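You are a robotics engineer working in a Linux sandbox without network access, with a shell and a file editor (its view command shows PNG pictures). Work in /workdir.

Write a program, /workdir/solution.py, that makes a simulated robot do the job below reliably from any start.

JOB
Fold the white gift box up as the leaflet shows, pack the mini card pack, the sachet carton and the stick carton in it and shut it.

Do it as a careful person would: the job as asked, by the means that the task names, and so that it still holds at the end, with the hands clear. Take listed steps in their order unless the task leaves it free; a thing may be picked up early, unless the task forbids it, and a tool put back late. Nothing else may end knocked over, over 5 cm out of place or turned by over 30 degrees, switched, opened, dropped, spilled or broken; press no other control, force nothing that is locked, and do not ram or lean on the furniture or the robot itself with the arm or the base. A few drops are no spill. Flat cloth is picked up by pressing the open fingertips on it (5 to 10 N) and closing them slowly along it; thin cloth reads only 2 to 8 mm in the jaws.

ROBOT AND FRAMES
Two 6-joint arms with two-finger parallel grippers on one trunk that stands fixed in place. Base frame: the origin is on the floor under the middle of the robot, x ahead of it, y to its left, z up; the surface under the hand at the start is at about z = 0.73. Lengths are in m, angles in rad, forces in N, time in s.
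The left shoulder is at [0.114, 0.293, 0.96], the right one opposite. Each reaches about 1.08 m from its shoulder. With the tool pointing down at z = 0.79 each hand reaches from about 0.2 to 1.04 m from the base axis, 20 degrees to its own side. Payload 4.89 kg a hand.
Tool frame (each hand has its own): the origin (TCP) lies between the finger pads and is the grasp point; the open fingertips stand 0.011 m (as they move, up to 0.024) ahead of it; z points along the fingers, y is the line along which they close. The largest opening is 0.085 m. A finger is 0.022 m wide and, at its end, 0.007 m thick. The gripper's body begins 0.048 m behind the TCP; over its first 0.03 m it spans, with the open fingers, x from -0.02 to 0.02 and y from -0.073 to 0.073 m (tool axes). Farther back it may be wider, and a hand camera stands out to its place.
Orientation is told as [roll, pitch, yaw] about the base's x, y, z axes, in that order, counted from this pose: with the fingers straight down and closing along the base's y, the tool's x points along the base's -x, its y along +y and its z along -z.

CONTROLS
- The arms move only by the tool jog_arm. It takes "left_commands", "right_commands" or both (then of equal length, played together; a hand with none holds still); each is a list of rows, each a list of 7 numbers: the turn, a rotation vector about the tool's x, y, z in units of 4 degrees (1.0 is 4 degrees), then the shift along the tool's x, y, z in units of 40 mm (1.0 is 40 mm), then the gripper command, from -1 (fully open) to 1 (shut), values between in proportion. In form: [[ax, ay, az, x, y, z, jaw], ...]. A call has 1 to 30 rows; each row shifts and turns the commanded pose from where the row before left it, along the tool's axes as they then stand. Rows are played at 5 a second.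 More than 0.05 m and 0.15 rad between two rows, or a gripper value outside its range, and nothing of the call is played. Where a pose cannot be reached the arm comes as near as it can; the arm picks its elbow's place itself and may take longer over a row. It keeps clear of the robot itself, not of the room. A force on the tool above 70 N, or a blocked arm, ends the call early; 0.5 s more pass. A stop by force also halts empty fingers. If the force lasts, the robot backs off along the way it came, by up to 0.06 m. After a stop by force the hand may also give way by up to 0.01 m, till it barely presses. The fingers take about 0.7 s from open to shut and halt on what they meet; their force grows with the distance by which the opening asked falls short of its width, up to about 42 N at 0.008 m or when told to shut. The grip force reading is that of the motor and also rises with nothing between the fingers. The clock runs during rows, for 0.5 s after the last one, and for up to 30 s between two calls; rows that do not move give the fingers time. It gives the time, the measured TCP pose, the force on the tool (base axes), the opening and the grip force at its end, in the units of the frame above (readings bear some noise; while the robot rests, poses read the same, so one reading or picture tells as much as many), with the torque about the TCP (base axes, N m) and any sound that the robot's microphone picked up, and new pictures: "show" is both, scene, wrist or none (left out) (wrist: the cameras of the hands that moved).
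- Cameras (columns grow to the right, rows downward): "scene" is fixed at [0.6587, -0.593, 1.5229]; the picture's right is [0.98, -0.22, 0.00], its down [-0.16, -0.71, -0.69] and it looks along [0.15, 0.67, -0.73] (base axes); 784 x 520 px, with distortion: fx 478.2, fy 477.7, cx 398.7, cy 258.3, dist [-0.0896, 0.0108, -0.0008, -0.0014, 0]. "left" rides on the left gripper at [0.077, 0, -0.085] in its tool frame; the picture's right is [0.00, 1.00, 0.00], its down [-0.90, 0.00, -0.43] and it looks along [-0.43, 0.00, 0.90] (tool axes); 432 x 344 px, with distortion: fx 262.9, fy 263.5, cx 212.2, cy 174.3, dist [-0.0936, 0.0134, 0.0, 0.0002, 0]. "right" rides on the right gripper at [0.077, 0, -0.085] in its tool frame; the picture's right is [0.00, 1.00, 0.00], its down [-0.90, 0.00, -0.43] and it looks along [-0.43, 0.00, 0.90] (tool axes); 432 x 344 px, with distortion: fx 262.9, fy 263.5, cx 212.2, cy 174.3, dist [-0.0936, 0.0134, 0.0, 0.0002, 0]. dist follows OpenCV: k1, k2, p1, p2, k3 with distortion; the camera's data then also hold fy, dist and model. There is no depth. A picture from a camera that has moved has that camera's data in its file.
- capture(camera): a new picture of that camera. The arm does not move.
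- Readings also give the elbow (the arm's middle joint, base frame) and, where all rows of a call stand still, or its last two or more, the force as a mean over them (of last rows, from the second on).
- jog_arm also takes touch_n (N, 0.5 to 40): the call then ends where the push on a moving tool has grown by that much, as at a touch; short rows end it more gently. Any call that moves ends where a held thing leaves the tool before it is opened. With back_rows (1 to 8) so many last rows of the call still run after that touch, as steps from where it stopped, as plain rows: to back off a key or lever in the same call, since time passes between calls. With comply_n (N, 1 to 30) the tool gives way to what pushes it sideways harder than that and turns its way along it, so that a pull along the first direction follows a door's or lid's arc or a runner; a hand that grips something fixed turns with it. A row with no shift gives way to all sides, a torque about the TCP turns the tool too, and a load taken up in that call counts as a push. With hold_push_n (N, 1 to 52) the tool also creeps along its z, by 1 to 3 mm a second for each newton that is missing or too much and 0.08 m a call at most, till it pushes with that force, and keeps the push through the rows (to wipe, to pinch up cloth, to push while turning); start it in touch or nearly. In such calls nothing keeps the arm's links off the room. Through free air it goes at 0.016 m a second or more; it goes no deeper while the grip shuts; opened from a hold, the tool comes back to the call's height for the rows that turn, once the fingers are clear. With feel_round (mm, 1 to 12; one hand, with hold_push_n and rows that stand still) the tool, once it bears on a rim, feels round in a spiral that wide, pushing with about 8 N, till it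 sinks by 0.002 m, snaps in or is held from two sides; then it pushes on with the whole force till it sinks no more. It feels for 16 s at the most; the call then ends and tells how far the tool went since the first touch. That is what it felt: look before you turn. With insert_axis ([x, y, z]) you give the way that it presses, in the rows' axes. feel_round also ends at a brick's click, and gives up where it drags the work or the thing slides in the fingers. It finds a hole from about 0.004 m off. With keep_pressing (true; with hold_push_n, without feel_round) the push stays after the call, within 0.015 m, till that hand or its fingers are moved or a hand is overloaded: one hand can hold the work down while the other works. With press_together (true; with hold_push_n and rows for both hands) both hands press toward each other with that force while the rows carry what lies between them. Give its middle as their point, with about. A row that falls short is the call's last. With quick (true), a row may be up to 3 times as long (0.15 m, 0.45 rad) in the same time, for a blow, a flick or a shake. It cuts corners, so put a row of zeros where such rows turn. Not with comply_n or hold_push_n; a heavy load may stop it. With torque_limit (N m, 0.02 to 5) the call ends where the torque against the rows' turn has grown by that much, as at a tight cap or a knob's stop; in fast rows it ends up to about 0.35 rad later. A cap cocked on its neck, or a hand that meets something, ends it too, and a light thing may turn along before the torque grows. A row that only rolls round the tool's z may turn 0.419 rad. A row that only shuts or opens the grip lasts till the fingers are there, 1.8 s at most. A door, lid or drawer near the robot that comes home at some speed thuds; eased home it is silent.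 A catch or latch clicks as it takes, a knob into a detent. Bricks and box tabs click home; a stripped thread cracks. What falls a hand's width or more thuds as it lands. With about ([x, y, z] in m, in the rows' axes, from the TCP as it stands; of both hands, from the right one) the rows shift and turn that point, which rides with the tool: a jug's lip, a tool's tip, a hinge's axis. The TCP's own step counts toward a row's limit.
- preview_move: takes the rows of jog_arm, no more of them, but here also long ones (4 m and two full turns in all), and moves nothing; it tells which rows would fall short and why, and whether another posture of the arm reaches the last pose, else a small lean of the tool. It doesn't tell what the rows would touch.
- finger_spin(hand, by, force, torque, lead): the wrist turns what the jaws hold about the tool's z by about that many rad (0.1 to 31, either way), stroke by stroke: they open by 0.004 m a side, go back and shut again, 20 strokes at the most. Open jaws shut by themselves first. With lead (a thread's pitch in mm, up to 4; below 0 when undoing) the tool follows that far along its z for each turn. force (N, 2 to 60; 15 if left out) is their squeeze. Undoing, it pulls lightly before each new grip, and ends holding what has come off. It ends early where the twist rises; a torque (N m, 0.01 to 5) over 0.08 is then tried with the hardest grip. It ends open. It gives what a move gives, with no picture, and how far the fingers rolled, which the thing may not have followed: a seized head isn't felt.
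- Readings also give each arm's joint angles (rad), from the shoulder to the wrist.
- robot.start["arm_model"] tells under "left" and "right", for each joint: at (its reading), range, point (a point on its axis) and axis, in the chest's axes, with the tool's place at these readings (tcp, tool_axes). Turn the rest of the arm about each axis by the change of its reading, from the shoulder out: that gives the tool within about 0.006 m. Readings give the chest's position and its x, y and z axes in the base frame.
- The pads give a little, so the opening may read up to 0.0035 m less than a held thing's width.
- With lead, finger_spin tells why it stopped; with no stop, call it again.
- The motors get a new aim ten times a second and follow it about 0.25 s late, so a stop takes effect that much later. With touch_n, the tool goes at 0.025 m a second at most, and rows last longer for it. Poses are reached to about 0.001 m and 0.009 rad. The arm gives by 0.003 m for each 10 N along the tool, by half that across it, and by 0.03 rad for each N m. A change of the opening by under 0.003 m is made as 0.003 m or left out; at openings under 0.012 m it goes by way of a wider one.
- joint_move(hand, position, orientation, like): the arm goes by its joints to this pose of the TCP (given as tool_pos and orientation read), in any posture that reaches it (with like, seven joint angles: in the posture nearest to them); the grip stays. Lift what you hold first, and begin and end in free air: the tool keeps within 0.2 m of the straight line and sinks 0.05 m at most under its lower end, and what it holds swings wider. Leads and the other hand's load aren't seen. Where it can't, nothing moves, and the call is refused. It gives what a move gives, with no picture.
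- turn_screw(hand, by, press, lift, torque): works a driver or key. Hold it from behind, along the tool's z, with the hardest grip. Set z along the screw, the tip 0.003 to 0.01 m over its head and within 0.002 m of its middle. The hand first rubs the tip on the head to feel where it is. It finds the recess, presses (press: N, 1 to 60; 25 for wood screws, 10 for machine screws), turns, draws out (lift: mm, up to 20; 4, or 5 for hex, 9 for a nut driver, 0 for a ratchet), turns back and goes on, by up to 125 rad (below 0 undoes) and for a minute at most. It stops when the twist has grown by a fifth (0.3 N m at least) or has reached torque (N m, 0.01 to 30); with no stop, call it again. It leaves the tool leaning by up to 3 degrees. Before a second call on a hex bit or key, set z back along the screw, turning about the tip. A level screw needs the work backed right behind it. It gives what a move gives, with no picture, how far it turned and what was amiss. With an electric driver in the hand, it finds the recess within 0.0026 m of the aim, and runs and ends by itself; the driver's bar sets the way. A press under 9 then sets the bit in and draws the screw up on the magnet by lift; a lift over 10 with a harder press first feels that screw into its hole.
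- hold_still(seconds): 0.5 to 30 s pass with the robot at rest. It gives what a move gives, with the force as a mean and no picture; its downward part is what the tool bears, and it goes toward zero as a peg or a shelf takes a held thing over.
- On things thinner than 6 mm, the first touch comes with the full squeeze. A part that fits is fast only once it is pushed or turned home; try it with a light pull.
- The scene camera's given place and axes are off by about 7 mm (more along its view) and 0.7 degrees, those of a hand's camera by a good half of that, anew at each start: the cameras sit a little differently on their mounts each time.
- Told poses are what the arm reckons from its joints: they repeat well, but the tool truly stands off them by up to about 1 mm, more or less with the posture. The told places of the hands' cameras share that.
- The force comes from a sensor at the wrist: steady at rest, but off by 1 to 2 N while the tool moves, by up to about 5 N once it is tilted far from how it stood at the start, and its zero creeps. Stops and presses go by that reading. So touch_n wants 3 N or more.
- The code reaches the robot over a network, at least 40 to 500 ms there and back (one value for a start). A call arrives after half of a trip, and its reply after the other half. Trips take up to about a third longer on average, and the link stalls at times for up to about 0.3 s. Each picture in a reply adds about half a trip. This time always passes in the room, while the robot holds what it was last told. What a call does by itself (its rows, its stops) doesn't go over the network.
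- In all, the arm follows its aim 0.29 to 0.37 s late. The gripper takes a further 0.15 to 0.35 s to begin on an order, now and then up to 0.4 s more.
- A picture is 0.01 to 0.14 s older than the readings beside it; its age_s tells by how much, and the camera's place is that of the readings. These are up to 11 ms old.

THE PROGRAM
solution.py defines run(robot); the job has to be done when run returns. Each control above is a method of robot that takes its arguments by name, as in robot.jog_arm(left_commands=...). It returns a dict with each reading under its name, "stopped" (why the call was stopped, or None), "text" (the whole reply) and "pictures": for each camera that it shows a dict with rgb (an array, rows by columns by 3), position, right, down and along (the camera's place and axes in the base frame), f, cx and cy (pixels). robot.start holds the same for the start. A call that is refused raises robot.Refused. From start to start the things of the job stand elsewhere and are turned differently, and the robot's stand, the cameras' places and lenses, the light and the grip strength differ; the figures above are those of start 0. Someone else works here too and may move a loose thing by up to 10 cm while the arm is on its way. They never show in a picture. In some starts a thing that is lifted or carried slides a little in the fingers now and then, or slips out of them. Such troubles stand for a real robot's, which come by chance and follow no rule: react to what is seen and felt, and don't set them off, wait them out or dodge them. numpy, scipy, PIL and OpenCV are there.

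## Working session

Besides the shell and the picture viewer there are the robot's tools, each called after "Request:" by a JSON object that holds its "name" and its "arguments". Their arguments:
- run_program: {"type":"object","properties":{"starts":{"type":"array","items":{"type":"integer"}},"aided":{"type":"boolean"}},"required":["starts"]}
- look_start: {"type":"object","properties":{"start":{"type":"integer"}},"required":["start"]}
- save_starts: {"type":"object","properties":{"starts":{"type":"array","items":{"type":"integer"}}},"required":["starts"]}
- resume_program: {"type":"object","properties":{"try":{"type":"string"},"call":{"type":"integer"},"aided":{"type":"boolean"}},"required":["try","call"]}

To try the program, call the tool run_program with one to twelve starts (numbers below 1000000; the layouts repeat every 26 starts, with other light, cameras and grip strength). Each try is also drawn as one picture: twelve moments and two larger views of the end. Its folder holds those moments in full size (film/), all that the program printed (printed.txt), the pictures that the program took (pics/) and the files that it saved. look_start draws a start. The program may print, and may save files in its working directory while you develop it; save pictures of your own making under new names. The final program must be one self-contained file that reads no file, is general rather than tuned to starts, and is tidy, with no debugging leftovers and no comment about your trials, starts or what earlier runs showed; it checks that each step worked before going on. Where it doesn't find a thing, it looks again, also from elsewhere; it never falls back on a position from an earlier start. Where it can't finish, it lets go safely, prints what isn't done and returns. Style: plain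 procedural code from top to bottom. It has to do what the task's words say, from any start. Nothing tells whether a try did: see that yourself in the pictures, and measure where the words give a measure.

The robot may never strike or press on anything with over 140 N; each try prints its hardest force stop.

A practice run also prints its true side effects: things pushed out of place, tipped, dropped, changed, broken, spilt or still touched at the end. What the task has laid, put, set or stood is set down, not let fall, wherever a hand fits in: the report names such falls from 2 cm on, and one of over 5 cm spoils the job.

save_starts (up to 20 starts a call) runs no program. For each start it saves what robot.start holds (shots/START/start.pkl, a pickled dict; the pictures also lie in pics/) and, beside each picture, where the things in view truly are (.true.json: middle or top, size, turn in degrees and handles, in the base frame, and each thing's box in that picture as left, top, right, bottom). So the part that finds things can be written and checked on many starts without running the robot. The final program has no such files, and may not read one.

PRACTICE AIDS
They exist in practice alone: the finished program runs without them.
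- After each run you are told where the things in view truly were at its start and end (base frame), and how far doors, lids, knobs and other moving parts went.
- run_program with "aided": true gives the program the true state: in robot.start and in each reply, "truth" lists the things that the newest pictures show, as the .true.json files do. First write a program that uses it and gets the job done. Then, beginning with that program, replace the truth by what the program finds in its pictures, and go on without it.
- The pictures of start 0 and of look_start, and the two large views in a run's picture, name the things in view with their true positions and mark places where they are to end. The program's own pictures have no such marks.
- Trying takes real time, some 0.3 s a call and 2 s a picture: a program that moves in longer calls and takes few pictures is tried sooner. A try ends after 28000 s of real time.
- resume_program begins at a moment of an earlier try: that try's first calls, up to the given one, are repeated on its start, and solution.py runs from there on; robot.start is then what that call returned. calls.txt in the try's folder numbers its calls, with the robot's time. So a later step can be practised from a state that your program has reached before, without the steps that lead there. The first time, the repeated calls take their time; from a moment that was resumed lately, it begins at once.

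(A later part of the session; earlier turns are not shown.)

View /tmp/m.png

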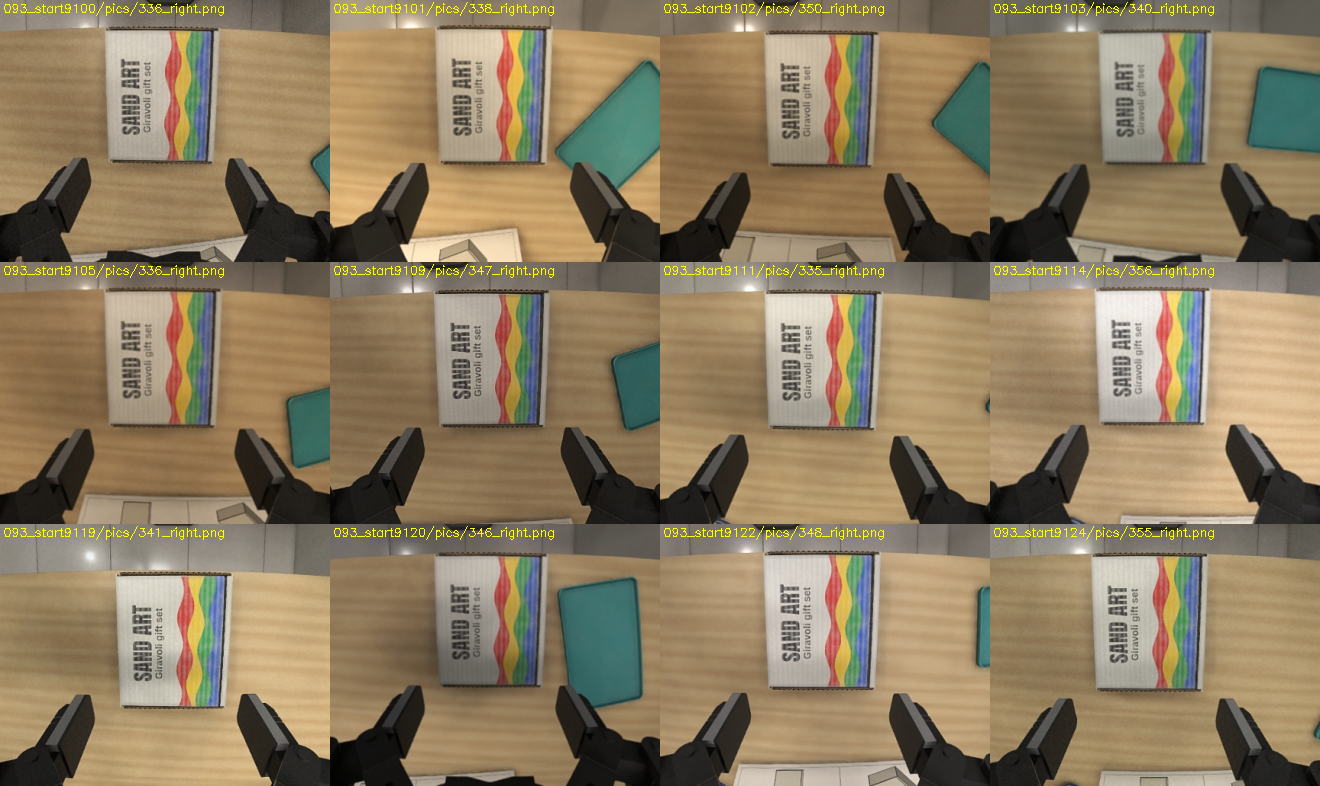

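Request:
{"name": "run_program", "arguments": {"starts": [9104,9106,9107,9108,9110,9112,9113,9115,9116,9117,9118,9121]}}

```text
start 9104: the program ran to its end; ended at 833 s after 302 calls; force stops 0; side effects: none; picture: runs/094_start9104/film.png
truly, at the start (base frame, m): white gift box middle [0.686, -0.357, 0.731], turned 148.0 degrees; mini card pack middle [0.95, -0.117, 0.742], turned -86.0 degrees; white gift box inside top [0.685, -0.358, 0.733], turned 148.0 degrees; sachet carton middle [1.03, -0.112, 0.742], turned -87.0 degrees; stick carton middle [0.883, -0.121, 0.742], turned -85.0 degrees; white gift box right back ear middle [0.518, -0.38, 0.731], turned to 0.0 degrees (shut 90.0, open 0.0); white gift box right lid wing middle [0.468, -0.481, 0.731], turned to 0.0 degrees (shut 90.0, open 0.0); white gift box right side middle [0.574, -0.288, 0.731], turned to 0.0 degrees (shut 90.0, open 0.0); white gift box back wall middle [0.627, -0.451, 0.731], turned to -0.0 degrees (shut 90.0, open 0.0); white gift box lid middle [0.572, -0.541, 0.731], turned to 0.0 degrees (shut 90.0, open 0.0); white gift box lid flap middle [0.519, -0.627, 0.731], turned to 0.0 degrees (shut 90.0, open 0.0); white gift box right front ear middle [0.631, -0.197, 0.731], turned to -0.0 degrees (shut 90.0, open 0.0); white gift box left lid wing middle [0.672, -0.607, 0.731], turned to 0.0 degrees (shut 90.0, open 0.0); white gift box left back ear middle [0.74, -0.517, 0.731], turned to 0.0 degrees (shut 90.0, open 0.0); white gift box front wall middle [0.744, -0.263, 0.731], turned to -0.0 degrees (shut 90.0, open 0.0); white gift box left side middle [0.797, -0.426, 0.731], turned to 0.0 degrees (shut 90.0, open 0.0)
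truly, at the end (base frame, m): white gift box middle [0.655, -0.321, 0.731], turned 135.0 degrees; mini card pack middle [0.688, -0.348, 0.741], turned 134.0 degrees; sachet carton middle [0.627, -0.288, 0.741], turned 135.0 degrees; white gift box lid middle [0.65, -0.326, 0.789], turned to 92.8 degrees (shut 90.0, open 0.0); white gift box wall top middle [0.711, -0.266, 0.789], turned to 91.5 degrees (shut 90.0, open 0.0); white gift box left side middle [0.727, -0.394, 0.761], turned to 89.5 degrees (shut 90.0, open 0.0); white gift box lid flap middle [0.705, -0.272, 0.763], turned to 87.1 degrees (shut 90.0, open 0.0); white gift box left front ear middle [0.762, -0.318, 0.761], turned to 89.6 degrees (shut 90.0, open 0.0); white gift box inner wall middle [0.709, -0.269, 0.761], turned to 87.8 degrees (shut 90.0, open 0.0); white gift box back wall middle [0.597, -0.38, 0.761], turned to 87.9 degrees (shut 90.0, open 0.0); white gift box front wall middle [0.714, -0.264, 0.761], turned to 89.5 degrees (shut 90.0, open 0.0); white gift box right lid wing middle [0.586, -0.257, 0.766], turned to 94.5 degrees (shut 90.0, open 0.0); white gift box right front ear middle [0.66, -0.215, 0.761], turned to 89.6 degrees (shut 90.0, open 0.0); white gift box right side middle [0.584, -0.249, 0.761], turned to 89.6 degrees (shut 90.0, open 0.0); gift tray middle [0.962, -0.116, 0.736], turned -86.0 degrees; box leaflet middle [0.92, -0.658, 0.863], turned -131.0 degrees
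truly, parts that move: white gift box right back ear turns from 90 (shut) to 0 (open) degrees: 0 at the start, -32.1 to 156.6 on the way, 89.5 at the end; white gift box right lid wing turns from 90 (shut) to 0 (open) degrees: 0 at the start, 0 to 160.6 on the way, 94.5 at the end; white gift box right side turns from 90 (shut) to 0 (open) degrees: 0 at the start, 0 to 148 on the way, 89.6 at the end; white gift box back wall turns from 90 (shut) to 0 (open) degrees: -0 at the start, -0.1 to 90.4 on the way, 87.9 at the end; white gift box lid turns from 90 (shut) to 0 (open) degrees: 0 at the start, -0.4 to 92.9 on the way, 92.8 at the end; white gift box lid flap turns from 90 (shut) to 0 (open) degrees: 0 at the start, 0 to 133 on the way, 87.1 at the end; white gift box right front ear turns from 90 (shut) to 0 (open) degrees: -0 at the start, -32.2 to 152.3 on the way, 89.6 at the end; white gift box left lid wing turns from 90 (shut) to 0 (open) degrees: 0 at the start, 0 to 160.5 on the way, 94.5 at the end
The box is folded, packed and shut.

start 9106: the program ran to its end; ended at 787 s after 285 calls; force stops 0; side effects: none; picture: runs/094_start9106/film.png
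truly, at the start (base frame, m): white gift box middle [0.748, 0.012, 0.731], turned 178.0 degrees; mini card pack middle [0.887, 0.376, 0.742], turned 139.0 degrees; white gift box inside top [0.748, 0.01, 0.733], turned 178.0 degrees; sachet carton middle [0.835, 0.316, 0.742], turned 138.0 degrees; stick carton middle [0.931, 0.427, 0.742], turned 140.0 degrees; white gift box right back ear middle [0.614, -0.091, 0.731], turned to 0.0 degrees (shut 90.0, open 0.0); white gift box right lid wing middle [0.62, -0.203, 0.731], turned to 0.0 degrees (shut 90.0, open 0.0); white gift box back wall middle [0.744, -0.099, 0.731], turned to -0.0 degrees (shut 90.0, open 0.0); white gift box right side middle [0.618, 0.017, 0.731], turned to 0.0 degrees (shut 90.0, open 0.0); white gift box lid middle [0.74, -0.205, 0.731], turned to 0.0 degrees (shut 90.0, open 0.0); white gift box right front ear middle [0.622, 0.124, 0.731], turned to -0.0 degrees (shut 90.0, open 0.0); white gift box lid flap middle [0.736, -0.305, 0.731], turned to 0.0 degrees (shut 90.0, open 0.0); white gift box left back ear middle [0.874, -0.101, 0.731], turned to 0.0 degrees (shut 90.0, open 0.0); white gift box left lid wing middle [0.859, -0.213, 0.731], turned to 0.0 degrees (shut 90.0, open 0.0); white gift box front wall middle [0.753, 0.122, 0.731], turned to -0.0 degrees (shut 90.0, open 0.0); white gift box inner wall middle [0.756, 0.186, 0.731], turned to -0.0 degrees (shut 90.0, open 0.0)
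truly, at the end (base frame, m): white gift box middle [0.69, -0.028, 0.731], turned 180.0 degrees; mini card pack middle [0.735, -0.025, 0.741], turned 180.0 degrees; white gift box inside top [0.69, -0.03, 0.733], turned 180.0 degrees; sachet carton middle [0.646, -0.025, 0.741], turned 180.0 degrees; stick carton middle [0.69, -0.083, 0.741], turned 180.0 degrees; white gift box lid middle [0.69, -0.035, 0.791], turned to 90.7 degrees (shut 90.0, open 0.0); white gift box wall top middle [0.69, 0.05, 0.789], turned to 90.9 degrees (shut 90.0, open 0.0); white gift box left lid wing middle [0.785, -0.032, 0.769], turned to 93.8 degrees (shut 90.0, open 0.0); white gift box left side middle [0.791, -0.028, 0.761], turned to 89.4 degrees (shut 90.0, open 0.0); white gift box lid flap middle [0.69, 0.042, 0.769], turned to 88.9 degrees (shut 90.0, open 0.0); white gift box left back ear middle [0.762, -0.107, 0.761], turned to 89.5 degrees (shut 90.0, open 0.0); white gift box inner wall middle [0.69, 0.047, 0.761], turned to 88.4 degrees (shut 90.0, open 0.0); white gift box back wall middle [0.689, -0.111, 0.761], turned to 87.8 degrees (shut 90.0, open 0.0); white gift box front wall middle [0.69, 0.054, 0.761], turned to 89.5 degrees (shut 90.0, open 0.0); white gift box right lid wing middle [0.595, -0.031, 0.769], turned to 95.6 degrees (shut 90.0, open 0.0); white gift box right back ear middle [0.617, -0.106, 0.761], turned to 89.5 degrees (shut 90.0, open 0.0)
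truly, parts that move: white gift box right back ear turns from 90 (shut) to 0 (open) degrees: 0 at the start, -44.2 to 153.5 on the way, 89.5 at the end; white gift box right lid wing turns from 90 (shut) to 0 (open) degrees: 0 at the start, 0 to 162.2 on the way, 95.6 at the end; white gift box back wall turns from 90 (shut) to 0 (open) degrees: -0 at the start, -0.3 to 90.4 on the way, 87.8 at the end; white gift box right side turns from 90 (shut) to 0 (open) degrees: 0 at the start, 0 to 150.9 on the way, 89.5 at the end; white gift box lid turns from 90 (shut) to 0 (open) degrees: 0 at the start, -0.5 to 90.8 on the way, 90.7 at the end; white gift box right front ear turns from 90 (shut) to 0 (open) degrees: -0 at the start, -44.2 to 157.7 on the way, 89.6 at the end; white gift box lid flap turns from 90 (shut) to 0 (open) degrees: 0 at the start, 0 to 135 on the way, 88.9 at the end; white gift box left back ear turns from 90 (shut) to 0 (open) degrees: 0 at the start, -27.9 to 154 on the way, 89.5 at the end
The box is folded, packed and shut.

start 9107: the program ran to its end; ended at 882 s after 290 calls; force stops 0; side effects: none; picture: runs/094_start9107/film.png
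truly, at the start (base frame, m): white gift box middle [0.803, 0.065, 0.731], turned 163.0 degrees; mini card pack middle [0.844, 0.438, 0.742], turned -95.0 degrees; white gift box inside top [0.803, 0.064, 0.733], turned 163.0 degrees; sachet carton middle [0.924, 0.432, 0.742], turned -96.0 degrees; stick carton middle [0.777, 0.443, 0.742], turned -94.0 degrees; white gift box right back ear middle [0.647, 0.0, 0.731], turned to 0.0 degrees (shut 90.0, open 0.0); white gift box right lid wing middle [0.625, -0.11, 0.731], turned to 0.0 degrees (shut 90.0, open 0.0); white gift box right side middle [0.678, 0.103, 0.731], turned to 0.0 degrees (shut 90.0, open 0.0); white gift box back wall middle [0.771, -0.041, 0.731], turned to -0.0 degrees (shut 90.0, open 0.0); white gift box lid middle [0.741, -0.142, 0.731], turned to 0.0 degrees (shut 90.0, open 0.0); white gift box lid flap middle [0.711, -0.238, 0.731], turned to 0.0 degrees (shut 90.0, open 0.0); white gift box right front ear middle [0.709, 0.206, 0.731], turned to -0.0 degrees (shut 90.0, open 0.0); white gift box left lid wing middle [0.854, -0.179, 0.731], turned to 0.0 degrees (shut 90.0, open 0.0); white gift box front wall middle [0.835, 0.172, 0.731], turned to -0.0 degrees (shut 90.0, open 0.0); white gift box left back ear middle [0.897, -0.075, 0.731], turned to 0.0 degrees (shut 90.0, open 0.0)
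truly, at the end (base frame, m): white gift box middle [0.739, -0.035, 0.731], turned 180.0 degrees; mini card pack middle [0.786, -0.033, 0.741], turned -180.0 degrees; white gift box inside top [0.739, -0.037, 0.733], turned 180.0 degrees; sachet carton middle [0.696, -0.032, 0.741], turned -180.0 degrees; stick carton middle [0.738, -0.09, 0.741], turned 179.0 degrees; white gift box lid middle [0.739, -0.042, 0.789], turned to 92.7 degrees (shut 90.0, open 0.0); white gift box wall top middle [0.739, 0.044, 0.79], turned to 86.8 degrees (shut 90.0, open 0.0); white gift box left lid wing middle [0.834, -0.039, 0.766], turned to 95.0 degrees (shut 90.0, open 0.0); white gift box back wall middle [0.739, -0.118, 0.761], turned to 87.9 degrees (shut 90.0, open 0.0); white gift box lid flap middle [0.739, 0.035, 0.763], turned to 87.1 degrees (shut 90.0, open 0.0); white gift box left back ear middle [0.811, -0.113, 0.761], turned to 89.5 degrees (shut 90.0, open 0.0); white gift box left side middle [0.841, -0.035, 0.761], turned to 89.6 degrees (shut 90.0, open 0.0); white gift box inner wall middle [0.739, 0.04, 0.761], turned to 92.4 degrees (shut 90.0, open 0.0); white gift box front wall middle [0.739, 0.047, 0.761], turned to 89.5 degrees (shut 90.0, open 0.0); white gift box right lid wing middle [0.644, -0.039, 0.766], turned to 94.0 degrees (shut 90.0, open 0.0); white gift box right back ear middle [0.667, -0.113, 0.761], turned to 89.6 degrees (shut 90.0, open 0.0)
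truly, parts that move: white gift box right back ear turns from 90 (shut) to 0 (open) degrees: 0 at the start, -31.4 to 157.1 on the way, 89.6 at the end; white gift box right lid wing turns from 90 (shut) to 0 (open) degrees: 0 at the start, 0 to 159.4 on the way, 94 at the end; white gift box right side turns from 90 (shut) to 0 (open) degrees: 0 at the start, 0 to 147.9 on the way, 89.4 at the end; white gift box back wall turns from 90 (shut) to 0 (open) degrees: -0 at the start, -0.1 to 90.4 on the way, 87.9 at the end; white gift box lid turns from 90 (shut) to 0 (open) degrees: 0 at the start, -0.6 to 92.7 on the way, 92.7 at the end; white gift box lid flap turns from 90 (shut) to 0 (open) degrees: 0 at the start, 0 to 133.7 on the way, 87.1 at the end; white gift box right front ear turns from 90 (shut) to 0 (open) degrees: -0 at the start, -31.5 to 155.7 on the way, 89.6 at the end; white gift box left lid wing turns from 90 (shut) to 0 (open) degrees: 0 at the start, 0 to 161.2 on the way, 95 at the end
The box is folded, packed and shut.

start 9108: the program ran to its end; ended at 824 s after 294 calls; force stops 0; side effects: none; picture: runs/094_start9108/film.png
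truly, at the start (base frame, m): white gift box middle [0.782, 0.043, 0.731], turned -157.0 degrees; mini card pack middle [0.863, 0.374, 0.742], turned 106.0 degrees; white gift box inside top [0.783, 0.042, 0.733], turned -157.0 degrees; sachet carton middle [0.786, 0.352, 0.742], turned 105.0 degrees; stick carton middle [0.928, 0.391, 0.742], turned 107.0 degrees; white gift box right side middle [0.662, -0.007, 0.731], turned to 0.0 degrees (shut 90.0, open 0.0); white gift box right front ear middle [0.62, 0.092, 0.731], turned to -0.0 degrees (shut 90.0, open 0.0); white gift box right back ear middle [0.704, -0.107, 0.731], turned to 0.0 degrees (shut 90.0, open 0.0); white gift box right lid wing middle [0.758, -0.205, 0.731], turned to 0.0 degrees (shut 90.0, open 0.0); white gift box front wall middle [0.739, 0.145, 0.731], turned to -0.0 degrees (shut 90.0, open 0.0); white gift box back wall middle [0.826, -0.059, 0.731], turned to -0.0 degrees (shut 90.0, open 0.0); white gift box wall top middle [0.727, 0.175, 0.731], turned to -0.0 degrees (shut 90.0, open 0.0); white gift box inner wall middle [0.714, 0.205, 0.731], turned to -0.0 degrees (shut 90.0, open 0.0); white gift box lid middle [0.867, -0.156, 0.731], turned to 0.0 degrees (shut 90.0, open 0.0); gift tray middle [0.852, 0.37, 0.736], turned 106.0 degrees
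truly, at the end (base frame, m): white gift box middle [0.74, -0.033, 0.731], turned 179.0 degrees; mini card pack middle [0.782, -0.033, 0.741], turned 180.0 degrees; white gift box inside top [0.74, -0.035, 0.733], turned 179.0 degrees; sachet carton middle [0.692, -0.031, 0.741], turned -180.0 degrees; stick carton middle [0.736, -0.091, 0.741], turned 179.0 degrees; white gift box lid middle [0.74, -0.04, 0.79], turned to 92.0 degrees (shut 90.0, open 0.0); white gift box wall top middle [0.74, 0.045, 0.79], turned to 88.0 degrees (shut 90.0, open 0.0); white gift box left lid wing middle [0.835, -0.038, 0.767], turned to 94.4 degrees (shut 90.0, open 0.0); white gift box back wall middle [0.739, -0.116, 0.761], turned to 87.8 degrees (shut 90.0, open 0.0); white gift box lid flap middle [0.74, 0.037, 0.765], turned to 87.8 degrees (shut 90.0, open 0.0); white gift box left back ear middle [0.811, -0.112, 0.761], turned to 89.5 degrees (shut 90.0, open 0.0); white gift box left side middle [0.841, -0.034, 0.761], turned to 89.4 degrees (shut 90.0, open 0.0); white gift box inner wall middle [0.74, 0.042, 0.761], turned to 91.2 degrees (shut 90.0, open 0.0); white gift box right lid wing middle [0.645, -0.036, 0.767], turned to 95.0 degrees (shut 90.0, open 0.0); white gift box front wall middle [0.74, 0.049, 0.761], turned to 89.5 degrees (shut 90.0, open 0.0); white gift box right back ear middle [0.667, -0.111, 0.761], turned to 89.5 degrees (shut 90.0, open 0.0)
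truly, parts that move: white gift box right side turns from 90 (shut) to 0 (open) degrees: 0 at the start, 0 to 149.4 on the way, 89.5 at the end; white gift box right front ear turns from 90 (shut) to 0 (open) degrees: -0 at the start, -37.9 to 154.9 on the way, 89.6 at the end; white gift box right back ear turns from 90 (shut) to 0 (open) degrees: 0 at the start, -37.8 to 157.2 on the way, 89.5 at the end; white gift box right lid wing turns from 90 (shut) to 0 (open) degrees: 0 at the start, 0 to 161.3 on the way, 95 at the end; white gift box front wall turns from 90 (shut) to 0 (open) degrees: -0 at the start, -0 to 90.4 on the way, 89.5 at the end; white gift box back wall turns from 90 (shut) to 0 (open) degrees: -0 at the start, -0.1 to 90.4 on the way, 87.8 at the end; white gift box wall top turns from 90 (shut) to 0 (open) degrees: -0 at the start, -0 to 96.4 on the way, 88 at the end; white gift box inner wall turns from 90 (shut) to 0 (open) degrees: -0 at the start, -0 to 109.5 on the way, 91.2 at the end
The box is folded, packed and shut.

start 9110: the program ran to its end; ended at 851 s after 293 calls; force stops 0; side effects: none; picture: runs/094_start9110/film.png
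truly, at the start (base frame, m): white gift box middle [0.779, 0.053, 0.731], turned 165.0 degrees; mini card pack middle [0.906, 0.329, 0.742], turned 78.0 degrees; white gift box inside top [0.779, 0.051, 0.733], turned 165.0 degrees; sachet carton middle [0.828, 0.345, 0.742], turned 77.0 degrees; stick carton middle [0.972, 0.315, 0.742], turned 79.0 degrees; white gift box right lid wing middle [0.606, -0.127, 0.731], turned to 0.0 degrees (shut 90.0, open 0.0); white gift box right back ear middle [0.625, -0.016, 0.731], turned to 0.0 degrees (shut 90.0, open 0.0); white gift box lid middle [0.722, -0.156, 0.731], turned to 0.0 degrees (shut 90.0, open 0.0); white gift box back wall middle [0.75, -0.054, 0.731], turned to -0.0 degrees (shut 90.0, open 0.0); white gift box right side middle [0.653, 0.087, 0.731], turned to -0.0 degrees (shut 90.0, open 0.0); white gift box lid flap middle [0.695, -0.253, 0.731], turned to 0.0 degrees (shut 90.0, open 0.0); white gift box left lid wing middle [0.836, -0.191, 0.731], turned to 0.0 degrees (shut 90.0, open 0.0); white gift box right front ear middle [0.682, 0.191, 0.731], turned to -0.0 degrees (shut 90.0, open 0.0); white gift box left back ear middle [0.876, -0.086, 0.731], turned to 0.0 degrees (shut 90.0, open 0.0); white gift box front wall middle [0.808, 0.16, 0.731], turned to -0.0 degrees (shut 90.0, open 0.0); white gift box left side middle [0.905, 0.018, 0.731], turned to 0.0 degrees (shut 90.0, open 0.0)
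truly, at the end (base frame, m): white gift box middle [0.74, -0.034, 0.731], turned -180.0 degrees; mini card pack middle [0.784, -0.03, 0.741], turned 0.0 degrees; white gift box inside top [0.74, -0.036, 0.733], turned -180.0 degrees; sachet carton middle [0.697, -0.032, 0.741], turned 0.0 degrees; stick carton middle [0.742, -0.09, 0.741], turned 0.0 degrees; white gift box lid middle [0.74, -0.041, 0.79], turned to 91.9 degrees (shut 90.0, open 0.0); white gift box wall top middle [0.739, 0.044, 0.79], turned to 88.3 degrees (shut 90.0, open 0.0); white gift box left lid wing middle [0.835, -0.038, 0.768], turned to 95.5 degrees (shut 90.0, open 0.0); white gift box back wall middle [0.74, -0.117, 0.761], turned to 87.8 degrees (shut 90.0, open 0.0); white gift box lid flap middle [0.739, 0.036, 0.766], turned to 87.9 degrees (shut 90.0, open 0.0); white gift box left back ear middle [0.812, -0.112, 0.761], turned to 89.5 degrees (shut 90.0, open 0.0); white gift box left side middle [0.841, -0.034, 0.761], turned to 89.5 degrees (shut 90.0, open 0.0); white gift box inner wall middle [0.739, 0.04, 0.761], turned to 91.0 degrees (shut 90.0, open 0.0); white gift box right lid wing middle [0.645, -0.038, 0.768], turned to 96.2 degrees (shut 90.0, open 0.0); white gift box front wall middle [0.739, 0.048, 0.761], turned to 89.5 degrees (shut 90.0, open 0.0); white gift box right back ear middle [0.668, -0.113, 0.761], turned to 89.5 degrees (shut 90.0, open 0.0)
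truly, parts that move: white gift box right lid wing turns from 90 (shut) to 0 (open) degrees: 0 at the start, 0 to 163.2 on the way, 96.2 at the end; white gift box right back ear turns from 90 (shut) to 0 (open) degrees: 0 at the start, -36.2 to 157.2 on the way, 89.5 at the end; white gift box lid turns from 90 (shut) to 0 (open) degrees: 0 at the start, -0.5 to 91.9 on the way, 91.9 at the end; white gift box back wall turns from 90 (shut) to 0 (open) degrees: -0 at the start, -0.1 to 90.4 on the way, 87.8 at the end; white gift box right side turns from 90 (shut) to 0 (open) degrees: -0 at the start, -0 to 149 on the way, 89.6 at the end; white gift box lid flap turns from 90 (shut) to 0 (open) degrees: 0 at the start, 0 to 134.2 on the way, 87.9 at the end; white gift box left lid wing turns from 90 (shut) to 0 (open) degrees: 0 at the start, 0 to 162 on the way, 95.5 at the end; white gift box right front ear turns from 90 (shut) to 0 (open) degrees: -0 at the start, -36.3 to 154.2 on the way, 89.6 at the end
The box is folded, packed and shut.

start 9112: the program ran to its end; ended at 885 s after 305 calls; force stops 0; side effects: none; picture: runs/094_start9112/film.png
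truly, at the start (base frame, m): white gift box middle [0.806, 0.021, 0.731], turned 167.0 degrees; mini card pack middle [0.891, 0.336, 0.742], turned 94.0 degrees; white gift box inside top [0.806, 0.019, 0.733], turned 167.0 degrees; sachet carton middle [0.812, 0.33, 0.742], turned 93.0 degrees; stick carton middle [0.958, 0.341, 0.742], turned 95.0 degrees; white gift box right back ear middle [0.656, -0.055, 0.731], turned to 0.0 degrees (shut 90.0, open 0.0); white gift box right lid wing middle [0.642, -0.167, 0.731], turned to 0.0 degrees (shut 90.0, open 0.0); white gift box right side middle [0.679, 0.05, 0.731], turned to 0.0 degrees (shut 90.0, open 0.0); white gift box back wall middle [0.782, -0.087, 0.731], turned to -0.0 degrees (shut 90.0, open 0.0); white gift box lid middle [0.759, -0.19, 0.731], turned to 0.0 degrees (shut 90.0, open 0.0); white gift box lid flap middle [0.737, -0.288, 0.731], turned to 0.0 degrees (shut 90.0, open 0.0); white gift box right front ear middle [0.703, 0.155, 0.731], turned to -0.0 degrees (shut 90.0, open 0.0)
truly, at the end (base frame, m): white gift box middle [0.689, -0.033, 0.731], turned -180.0 degrees; mini card pack middle [0.734, -0.028, 0.741], turned -179.0 degrees; white gift box inside top [0.689, -0.035, 0.733], turned -180.0 degrees; sachet carton middle [0.645, -0.029, 0.741], turned 180.0 degrees; stick carton middle [0.69, -0.087, 0.741], turned 0.0 degrees; white gift box lid middle [0.689, -0.04, 0.789], turned to 92.7 degrees (shut 90.0, open 0.0); white gift box wall top middle [0.688, 0.045, 0.79], turned to 88.7 degrees (shut 90.0, open 0.0); white gift box left lid wing middle [0.784, -0.036, 0.766], turned to 94.5 degrees (shut 90.0, open 0.0); white gift box left side middle [0.791, -0.032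, 0.761], turned to 89.5 degrees (shut 90.0, open 0.0); white gift box lid flap middle [0.688, 0.037, 0.763], turned to 87.1 degrees (shut 90.0, open 0.0); white gift box left back ear middle [0.762, -0.111, 0.761], turned to 89.5 degrees (shut 90.0, open 0.0); white gift box inner wall middle [0.688, 0.042, 0.761], turned to 90.6 degrees (shut 90.0, open 0.0); white gift box front wall middle [0.688, 0.049, 0.761], turned to 89.5 degrees (shut 90.0, open 0.0); white gift box back wall middle [0.689, -0.116, 0.761], turned to 87.9 degrees (shut 90.0, open 0.0); white gift box right lid wing middle [0.594, -0.038, 0.766], turned to 95.1 degrees (shut 90.0, open 0.0); white gift box right back ear middle [0.617, -0.112, 0.761], turned to 89.5 degrees (shut 90.0, open 0.0)
truly, parts that move: white gift box right back ear turns from 90 (shut) to 0 (open) degrees: 0 at the start, -29.7 to 155.6 on the way, 89.5 at the end; white gift box right lid wing turns from 90 (shut) to 0 (open) degrees: 0 at the start, 0 to 161.2 on the way, 95.1 at the end; white gift box right side turns from 90 (shut) to 0 (open) degrees: 0 at the start, 0 to 147.5 on the way, 89.6 at the end; white gift box back wall turns from 90 (shut) to 0 (open) degrees: -0 at the start, -0.1 to 90.4 on the way, 87.9 at the end; white gift box lid turns from 90 (shut) to 0 (open) degrees: 0 at the start, -0.5 to 92.9 on the way, 92.7 at the end; white gift box lid flap turns from 90 (shut) to 0 (open) degrees: 0 at the start, 0 to 135.6 on the way, 87.1 at the end; white gift box right front ear turns from 90 (shut) to 0 (open) degrees: -0 at the start, -29.8 to 154.4 on the way, 89.6 at the end; white gift box left lid wing turns from 90 (shut) to 0 (open) degrees: 0 at the start, 0 to 160.5 on the way, 94.5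 at the end
Trouble: the stick carton is not in the fingers
The box is folded, packed and shut.

start 9113: the program ran to its end; ended at 828 s after 304 calls; force stops 0; side effects: none; picture: runs/094_start9113/film.png
truly, at the start (base frame, m): white gift box middle [0.786, 0.074, 0.731], turned 170.0 degrees; mini card pack middle [0.856, 0.401, 0.742], turned 92.0 degrees; white gift box inside top [0.785, 0.073, 0.733], turned 170.0 degrees; sachet carton middle [0.776, 0.398, 0.742], turned 91.0 degrees; stick carton middle [0.922, 0.404, 0.742], turned 93.0 degrees; white gift box right back ear middle [0.639, -0.01, 0.731], turned to 0.0 degrees (shut 90.0, open 0.0); white gift box right lid wing middle [0.632, -0.122, 0.731], turned to 0.0 degrees (shut 90.0, open 0.0); white gift box right side middle [0.657, 0.096, 0.731], turned to 0.0 degrees (shut 90.0, open 0.0); gift tray middle [0.844, 0.401, 0.736], turned 92.0 degrees; white gift box back wall middle [0.767, -0.035, 0.731], turned to -0.0 degrees (shut 90.0, open 0.0); white gift box right front ear middle [0.675, 0.202, 0.731], turned to -0.0 degrees (shut 90.0, open 0.0); white gift box lid middle [0.75, -0.139, 0.731], turned to 0.0 degrees (shut 90.0, open 0.0); white gift box inner wall middle [0.815, 0.247, 0.731], turned to -0.0 degrees (shut 90.0, open 0.0); white gift box wall top middle [0.809, 0.216, 0.731], turned to -0.0 degrees (shut 90.0, open 0.0); white gift box lid flap middle [0.733, -0.238, 0.731], turned to 0.0 degrees (shut 90.0, open 0.0); white gift box front wall middle [0.804, 0.184, 0.731], turned to -0.0 degrees (shut 90.0, open 0.0)
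truly, at the end (base frame, m): white gift box middle [0.738, -0.033, 0.731], turned 180.0 degrees; mini card pack middle [0.781, -0.032, 0.741], turned 179.0 degrees; white gift box inside top [0.738, -0.035, 0.733], turned 180.0 degrees; sachet carton middle [0.694, -0.031, 0.741], turned 180.0 degrees; stick carton middle [0.734, -0.091, 0.741], turned 180.0 degrees; white gift box lid middle [0.738, -0.041, 0.79], turned to 91.6 degrees (shut 90.0, open 0.0); white gift box wall top middle [0.738, 0.045, 0.79], turned to 89.7 degrees (shut 90.0, open 0.0); white gift box left lid wing middle [0.833, -0.037, 0.768], turned to 94.8 degrees (shut 90.0, open 0.0); white gift box back wall middle [0.738, -0.116, 0.761], turned to 87.8 degrees (shut 90.0, open 0.0); white gift box lid flap middle [0.738, 0.037, 0.767], turned to 88.2 degrees (shut 90.0, open 0.0); white gift box left back ear middle [0.811, -0.112, 0.761], turned to 89.5 degrees (shut 90.0, open 0.0); white gift box left side middle [0.84, -0.034, 0.761], turned to 89.5 degrees (shut 90.0, open 0.0); white gift box inner wall middle [0.738, 0.041, 0.761], turned to 89.5 degrees (shut 90.0, open 0.0); white gift box right lid wing middle [0.643, -0.037, 0.768], turned to 94.5 degrees (shut 90.0, open 0.0); white gift box front wall middle [0.738, 0.048, 0.761], turned to 89.5 degrees (shut 90.0, open 0.0); white gift box right back ear middle [0.666, -0.112, 0.761], turned to 89.5 degrees (shut 90.0, open 0.0)
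truly, parts that move: white gift box right back ear turns from 90 (shut) to 0 (open) degrees: 0 at the start, -30.5 to 158.7 on the way, 89.5 at the end; white gift box right lid wing turns from 90 (shut) to 0 (open) degrees: 0 at the start, 0 to 160.4 on the way, 94.5 at the end; white gift box right side turns from 90 (shut) to 0 (open) degrees: 0 at the start, 0 to 147.7 on the way, 89.5 at the end; white gift box back wall turns from 90 (shut) to 0 (open) degrees: -0 at the start, -0.1 to 90.4 on the way, 87.8 at the end; white gift box right front ear turns from 90 (shut) to 0 (open) degrees: -0 at the start, -30.6 to 155.2 on the way, 89.6 at the end; white gift box lid turns from 90 (shut) to 0 (open) degrees: 0 at the start, -0.5 to 92.5 on the way, 91.6 at the end; white gift box inner wall turns from 90 (shut) to 0 (open) degrees: -0 at the start, -0 to 109.3 on the way, 89.5 at the end; white gift box wall top turns from 90 (shut) to 0 (open) degrees: -0 at the start, -0 to 98 on the way, 89.7 at the end
Trouble: the sachet carton is not in the fingers
The box is folded, packed and shut.

start 9115: the program ran to its end; ended at 829 s after 294 calls; force stops 0; side effects: none; picture: runs/094_start9115/film.png
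truly, at the start (base frame, m): white gift box middle [0.769, 0.062, 0.731], turned 168.0 degrees; mini card pack middle [0.879, 0.327, 0.742], turned -105.0 degrees; white gift box inside top [0.768, 0.06, 0.733], turned 168.0 degrees; sachet carton middle [0.956, 0.305, 0.742], turned -106.0 degrees; stick carton middle [0.815, 0.344, 0.742], turned -104.0 degrees; white gift box right lid wing middle [0.607, -0.129, 0.731], turned to 0.0 degrees (shut 90.0, open 0.0); white gift box lid middle [0.725, -0.15, 0.731], turned to 0.0 degrees (shut 90.0, open 0.0); white gift box right back ear middle [0.619, -0.017, 0.731], turned to 0.0 degrees (shut 90.0, open 0.0); white gift box back wall middle [0.746, -0.047, 0.731], turned to -0.0 degrees (shut 90.0, open 0.0); white gift box lid flap middle [0.704, -0.249, 0.731], turned to 0.0 degrees (shut 90.0, open 0.0); white gift box left lid wing middle [0.841, -0.177, 0.731], turned to 0.0 degrees (shut 90.0, open 0.0); white gift box right side middle [0.641, 0.088, 0.731], turned to 0.0 degrees (shut 90.0, open 0.0); white gift box left back ear middle [0.874, -0.07, 0.731], turned to 0.0 degrees (shut 90.0, open 0.0); white gift box right front ear middle [0.663, 0.194, 0.731], turned to -0.0 degrees (shut 90.0, open 0.0); white gift box left side middle [0.897, 0.035, 0.731], turned to 0.0 degrees (shut 90.0, open 0.0); white gift box inner wall middle [0.804, 0.233, 0.731], turned to -0.0 degrees (shut 90.0, open 0.0)
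truly, at the end (base frame, m): white gift box middle [0.69, -0.033, 0.731], turned 180.0 degrees; mini card pack middle [0.735, -0.031, 0.741], turned -179.0 degrees; white gift box inside top [0.69, -0.035, 0.733], turned 180.0 degrees; sachet carton middle [0.647, -0.029, 0.741], turned 179.0 degrees; stick carton middle [0.69, -0.088, 0.741], turned -180.0 degrees; white gift box lid middle [0.69, -0.04, 0.787], turned to 94.1 degrees (shut 90.0, open 0.0); white gift box wall top middle [0.69, 0.045, 0.789], turned to 92.6 degrees (shut 90.0, open 0.0); white gift box left lid wing middle [0.785, -0.038, 0.764], turned to 94.9 degrees (shut 90.0, open 0.0); white gift box left side middle [0.792, -0.033, 0.761], turned to 89.7 degrees (shut 90.0, open 0.0); white gift box left back ear middle [0.762, -0.112, 0.761], turned to 89.5 degrees (shut 90.0, open 0.0); white gift box lid flap middle [0.69, 0.037, 0.759], turned to 85.7 degrees (shut 90.0, open 0.0); white gift box inner wall middle [0.69, 0.041, 0.761], turned to 86.7 degrees (shut 90.0, open 0.0); white gift box back wall middle [0.69, -0.116, 0.761], turned to 88.0 degrees (shut 90.0, open 0.0); white gift box front wall middle [0.69, 0.049, 0.761], turned to 89.5 degrees (shut 90.0, open 0.0); white gift box right lid wing middle [0.595, -0.038, 0.764], turned to 94.6 degrees (shut 90.0, open 0.0); white gift box right back ear middle [0.618, -0.112, 0.761], turned to 89.5 degrees (shut 90.0, open 0.0)
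truly, parts that move: white gift box right lid wing turns from 90 (shut) to 0 (open) degrees: 0 at the start, 0 to 160.6 on the way, 94.6 at the end; white gift box lid turns from 90 (shut) to 0 (open) degrees: 0 at the start, -0.6 to 94.1 on the way, 94.1 at the end; white gift box right back ear turns from 90 (shut) to 0 (open) degrees: 0 at the start, -34.7 to 156.2 on the way, 89.5 at the end; white gift box back wall turns from 90 (shut) to 0 (open) degrees: -0 at the start, -0.1 to 90.4 on the way, 88 at the end; white gift box lid flap turns from 90 (shut) to 0 (open) degrees: 0 at the start, 0 to 134.2 on the way, 85.7 at the end; white gift box left lid wing turns from 90 (shut) to 0 (open) degrees: 0 at the start, 0 to 161.2 on the way, 94.9 at the end; white gift box right side turns from 90 (shut) to 0 (open) degrees: 0 at the start, 0 to 148.6 on the way, 89.7 at the end; white gift box left back ear turns from 90 (shut) to 0 (open) degrees: 0 at the start, -27.9 to 152.5 on the way, 89.5 at the end
The box is folded, packed and shut.

start 9116: the program ran to its end; ended at 1281 s after 491 calls; force stops 0; side effects: gift sand was dropped, not set down; sachet carton was let fall 6 cm into its place; picture: runs/094_start9116/film.png
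truly, at the start (base frame, m): white gift box middle [0.779, 0.104, 0.731], turned 165.0 degrees; mini card pack middle [0.727, 0.496, 0.742], turned 94.0 degrees; white gift box inside top [0.778, 0.103, 0.733], turned 165.0 degrees; sachet carton middle [0.647, 0.491, 0.742], turned 93.0 degrees; stick carton middle [0.794, 0.5, 0.742], turned 95.0 degrees; gift tray middle [0.715, 0.496, 0.736], turned 94.0 degrees; white gift box right lid wing middle [0.606, -0.077, 0.731], turned to 0.0 degrees (shut 90.0, open 0.0); white gift box right back ear middle [0.625, 0.034, 0.731], turned to 0.0 degrees (shut 90.0, open 0.0); white gift box right front ear middle [0.68, 0.242, 0.731], turned to -0.0 degrees (shut 90.0, open 0.0); white gift box right side middle [0.652, 0.138, 0.731], turned to 0.0 degrees (shut 90.0, open 0.0); white gift box lid middle [0.723, -0.104, 0.731], turned to 0.0 degrees (shut 90.0, open 0.0); white gift box back wall middle [0.75, -0.003, 0.731], turned to -0.0 degrees (shut 90.0, open 0.0); white gift box lid flap middle [0.696, -0.202, 0.731], turned to 0.0 degrees (shut 90.0, open 0.0); white gift box inner wall middle [0.824, 0.273, 0.731], turned to -0.0 degrees (shut 90.0, open 0.0); white gift box wall top middle [0.816, 0.243, 0.731], turned to -0.0 degrees (shut 90.0, open 0.0)
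truly, at the end (base frame, m): white gift box middle [0.689, -0.025, 0.731], turned 179.0 degrees; mini card pack middle [0.736, -0.022, 0.741], turned -1.0 degrees; white gift box inside top [0.689, -0.027, 0.733], turned 179.0 degrees; sachet carton middle [0.639, 0.083, 0.738], turned -1.0 degrees; stick carton middle [0.69, -0.079, 0.741], turned -1.0 degrees; white gift box wall top middle [0.69, 0.053, 0.789], turned to 91.0 degrees (shut 90.0, open 0.0); white gift box right front ear middle [0.618, 0.054, 0.761], turned to 89.6 degrees (shut 90.0, open 0.0); white gift box front wall middle [0.69, 0.057, 0.761], turned to 89.5 degrees (shut 90.0, open 0.0); white gift box inner wall middle [0.69, 0.05, 0.761], turned to 88.3 degrees (shut 90.0, open 0.0); white gift box right side middle [0.587, -0.024, 0.761], turned to 89.3 degrees (shut 90.0, open 0.0); white gift box right back ear middle [0.615, -0.102, 0.761], turned to 90.8 degrees (shut 90.0, open 0.0); white gift box left side middle [0.791, -0.027, 0.761], turned to 89.4 degrees (shut 90.0, open 0.0); white gift box left back ear middle [0.76, -0.105, 0.761], turned to 88.4 degrees (shut 90.0, open 0.0); white gift box back wall middle [0.687, -0.134, 0.742], turned to 21.3 degrees (shut 90.0, open 0.0); white gift box right lid wing middle [0.591, -0.227, 0.8], turned to 94.8 degrees (shut 90.0, open 0.0); white gift box lid middle [0.686, -0.233, 0.778], turned to -1.8 degrees (shut 90.0, open 0.0)
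truly, parts that move: white gift box right lid wing turns from 90 (shut) to 0 (open) degrees: 0 at the start, 0 to 160.4 on the way, 94.8 at the end; white gift box right back ear turns from 90 (shut) to 0 (open) degrees: 0 at the start, -30 to 156.1 on the way, 90.8 at the end; white gift box right front ear turns from 90 (shut) to 0 (open) degrees: -0 at the start, -30 to 153.8 on the way, 89.6 at the end; white gift box right side turns from 90 (shut) to 0 (open) degrees: 0 at the start, 0 to 147.5 on the way, 89.3 at the end; white gift box lid turns from 90 (shut) to 0 (open) degrees: 0 at the start, -1.8 to 5.6 on the way, -1.8 at the end; white gift box back wall turns from 90 (shut) to 0 (open) degrees: -0 at the start, -0.3 to 66.2 on the way, 21.3 at the end; white gift box lid flap turns from 90 (shut) to 0 (open) degrees: 0 at the start, 0 to 138.4 on the way, 81.4 at the end; white gift box inner wall turns from 90 (shut) to 0 (open) degrees: -0 at the start, -0 to 109.3 on the way, 88.3 at the end
Trouble: the item slipped out of the fingers
Trouble: the sachet carton is not in the fingers
Trouble: the sachet carton is not in the fingers
Trouble: the sachet carton is not in the fingers
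Trouble: the sachet carton is not in the fingers
Trouble: the sachet carton is not in the fingers
Trouble: the sachet carton is not in the fingers
Trouble: the sachet carton is not in the fingers
Trouble: the sachet carton is not in the fingers
Trouble: the sachet carton is not in the fingers
Trouble: the sachet carton is not in the fingers
Trouble: the sachet carton is not in the fingers
Trouble: the sachet carton is not in the fingers
Trouble: the sachet carton is not in the fingers
Trouble: the sachet carton is not in the fingers
Trouble: the sachet carton is not in the fingers
Trouble: the sachet carton is not in the fingers
Trouble: the sachet carton is not in the fingers
Trouble: the sachet carton is not in the fingers
Trouble: the sachet carton is not in the fingers
Trouble: the sachet carton is not in the fingers
Trouble: the sachet carton is not in the fingers
Trouble: the sachet carton is not in the fingers
Trouble: the sachet carton is not in the fingers
Trouble: the sachet carton is not in the fingers
Stopped: not packed: sachet carton
Not done: packing the three items, shutting the lid

start 9117: the program ran to its end; ended at 890 s after 305 calls; force stops 0; side effects: none; picture: runs/094_start9117/film.png
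truly, at the start (base frame, m): white gift box middle [0.796, 0.04, 0.731], turned -173.0 degrees; mini card pack middle [0.813, 0.372, 0.742], turned 15.0 degrees; white gift box inside top [0.797, 0.038, 0.733], turned -173.0 degrees; sachet carton middle [0.792, 0.449, 0.742], turned 14.0 degrees; stick carton middle [0.831, 0.307, 0.742], turned 16.0 degrees; white gift box right back ear middle [0.679, -0.082, 0.731], turned to 0.0 degrees (shut 90.0, open 0.0); white gift box right side middle [0.667, 0.025, 0.731], turned to 0.0 degrees (shut 90.0, open 0.0); white gift box right front ear middle [0.654, 0.132, 0.731], turned to -0.0 degrees (shut 90.0, open 0.0); white gift box right lid wing middle [0.703, -0.192, 0.731], turned to 0.0 degrees (shut 90.0, open 0.0); white gift box back wall middle [0.809, -0.07, 0.731], turned to -0.0 degrees (shut 90.0, open 0.0); white gift box lid middle [0.822, -0.175, 0.731], turned to 0.0 degrees (shut 90.0, open 0.0); white gift box front wall middle [0.783, 0.15, 0.731], turned to -0.0 degrees (shut 90.0, open 0.0); white gift box wall top middle [0.78, 0.182, 0.731], turned to -0.0 degrees (shut 90.0, open 0.0); white gift box inner wall middle [0.776, 0.214, 0.731], turned to -0.0 degrees (shut 90.0, open 0.0); gift tray middle [0.81, 0.383, 0.736], turned 15.0 degrees
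truly, at the end (base frame, m): white gift box middle [0.689, -0.031, 0.731], turned -180.0 degrees; mini card pack middle [0.732, -0.028, 0.741], turned -2.0 degrees; white gift box inside top [0.689, -0.033, 0.733], turned -180.0 degrees; sachet carton middle [0.646, -0.027, 0.741], turned 0.0 degrees; stick carton middle [0.689, -0.087, 0.741], turned 1.0 degrees; white gift box lid middle [0.689, -0.038, 0.79], turned to 92.0 degrees (shut 90.0, open 0.0); white gift box wall top middle [0.689, 0.047, 0.789], turned to 91.2 degrees (shut 90.0, open 0.0); white gift box left lid wing middle [0.784, -0.035, 0.767], turned to 95.3 degrees (shut 90.0, open 0.0); white gift box left side middle [0.791, -0.031, 0.761], turned to 89.5 degrees (shut 90.0, open 0.0); white gift box lid flap middle [0.689, 0.039, 0.765], turned to 87.8 degrees (shut 90.0, open 0.0); white gift box left back ear middle [0.762, -0.11, 0.761], turned to 89.5 degrees (shut 90.0, open 0.0); white gift box inner wall middle [0.689, 0.044, 0.761], turned to 88.1 degrees (shut 90.0, open 0.0); white gift box back wall middle [0.689, -0.114, 0.761], turned to 87.8 degrees (shut 90.0, open 0.0); white gift box front wall middle [0.689, 0.051, 0.761], turned to 89.5 degrees (shut 90.0, open 0.0); white gift box right lid wing middle [0.594, -0.035, 0.767], turned to 94.0 degrees (shut 90.0, open 0.0); white gift box right front ear middle [0.617, 0.047, 0.761], turned to 89.6 degrees (shut 90.0, open 0.0)
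truly, parts that move: white gift box right back ear turns from 90 (shut) to 0 (open) degrees: 0 at the start, -34.4 to 154.5 on the way, 89.5 at the end; white gift box right side turns from 90 (shut) to 0 (open) degrees: 0 at the start, 0 to 148.6 on the way, 89.4 at the end; white gift box right front ear turns from 90 (shut) to 0 (open) degrees: -0 at the start, -34.4 to 157 on the way, 89.6 at the end; white gift box right lid wing turns from 90 (shut) to 0 (open) degrees: 0 at the start, 0 to 159.3 on the way, 94 at the end; white gift box back wall turns from 90 (shut) to 0 (open) degrees: -0 at the start, -0.1 to 90.4 on the way, 87.8 at the end; white gift box lid turns from 90 (shut) to 0 (open) degrees: 0 at the start, -0.5 to 92 on the way, 92 at the end; white gift box front wall turns from 90 (shut) to 0 (open) degrees: -0 at the start, -0 to 90.5 on the way, 89.5 at the end; white gift box wall top turns from 90 (shut) to 0 (open) degrees: -0 at the start, -0 to 98 on the way, 91.2 at the end
The box is folded, packed and shut.

start 9118: the program ran to its end; ended at 826 s after 299 calls; force stops 0; side effects: none; picture: runs/094_start9118/film.png
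truly, at the start (base frame, m): white gift box middle [0.812, 0.048, 0.731], turned 159.0 degrees; mini card pack middle [0.806, 0.446, 0.742], turned 151.0 degrees; white gift box inside top [0.811, 0.046, 0.733], turned 159.0 degrees; sachet carton middle [0.767, 0.376, 0.742], turned 150.0 degrees; stick carton middle [0.839, 0.504, 0.742], turned 152.0 degrees; white gift box right back ear middle [0.651, -0.005, 0.731], turned to 0.0 degrees (shut 90.0, open 0.0); white gift box right lid wing middle [0.62, -0.113, 0.731], turned to 0.0 degrees (shut 90.0, open 0.0); white gift box right side middle [0.69, 0.096, 0.731], turned to 0.0 degrees (shut 90.0, open 0.0); white gift box back wall middle [0.771, -0.055, 0.731], turned to -0.0 degrees (shut 90.0, open 0.0); white gift box lid middle [0.733, -0.153, 0.731], turned to 0.0 degrees (shut 90.0, open 0.0); white gift box right front ear middle [0.73, 0.196, 0.731], turned to -0.0 degrees (shut 90.0, open 0.0); white gift box lid flap middle [0.696, -0.247, 0.731], turned to -0.0 degrees (shut 90.0, open 0.0); white gift box front wall middle [0.852, 0.151, 0.731], turned to -0.0 degrees (shut 90.0, open 0.0); white gift box left lid wing middle [0.843, -0.2, 0.731], turned to 0.0 degrees (shut 90.0, open 0.0); white gift box left back ear middle [0.894, -0.1, 0.731], turned to 0.0 degrees (shut 90.0, open 0.0); gift tray middle [0.8, 0.435, 0.736], turned 151.0 degrees
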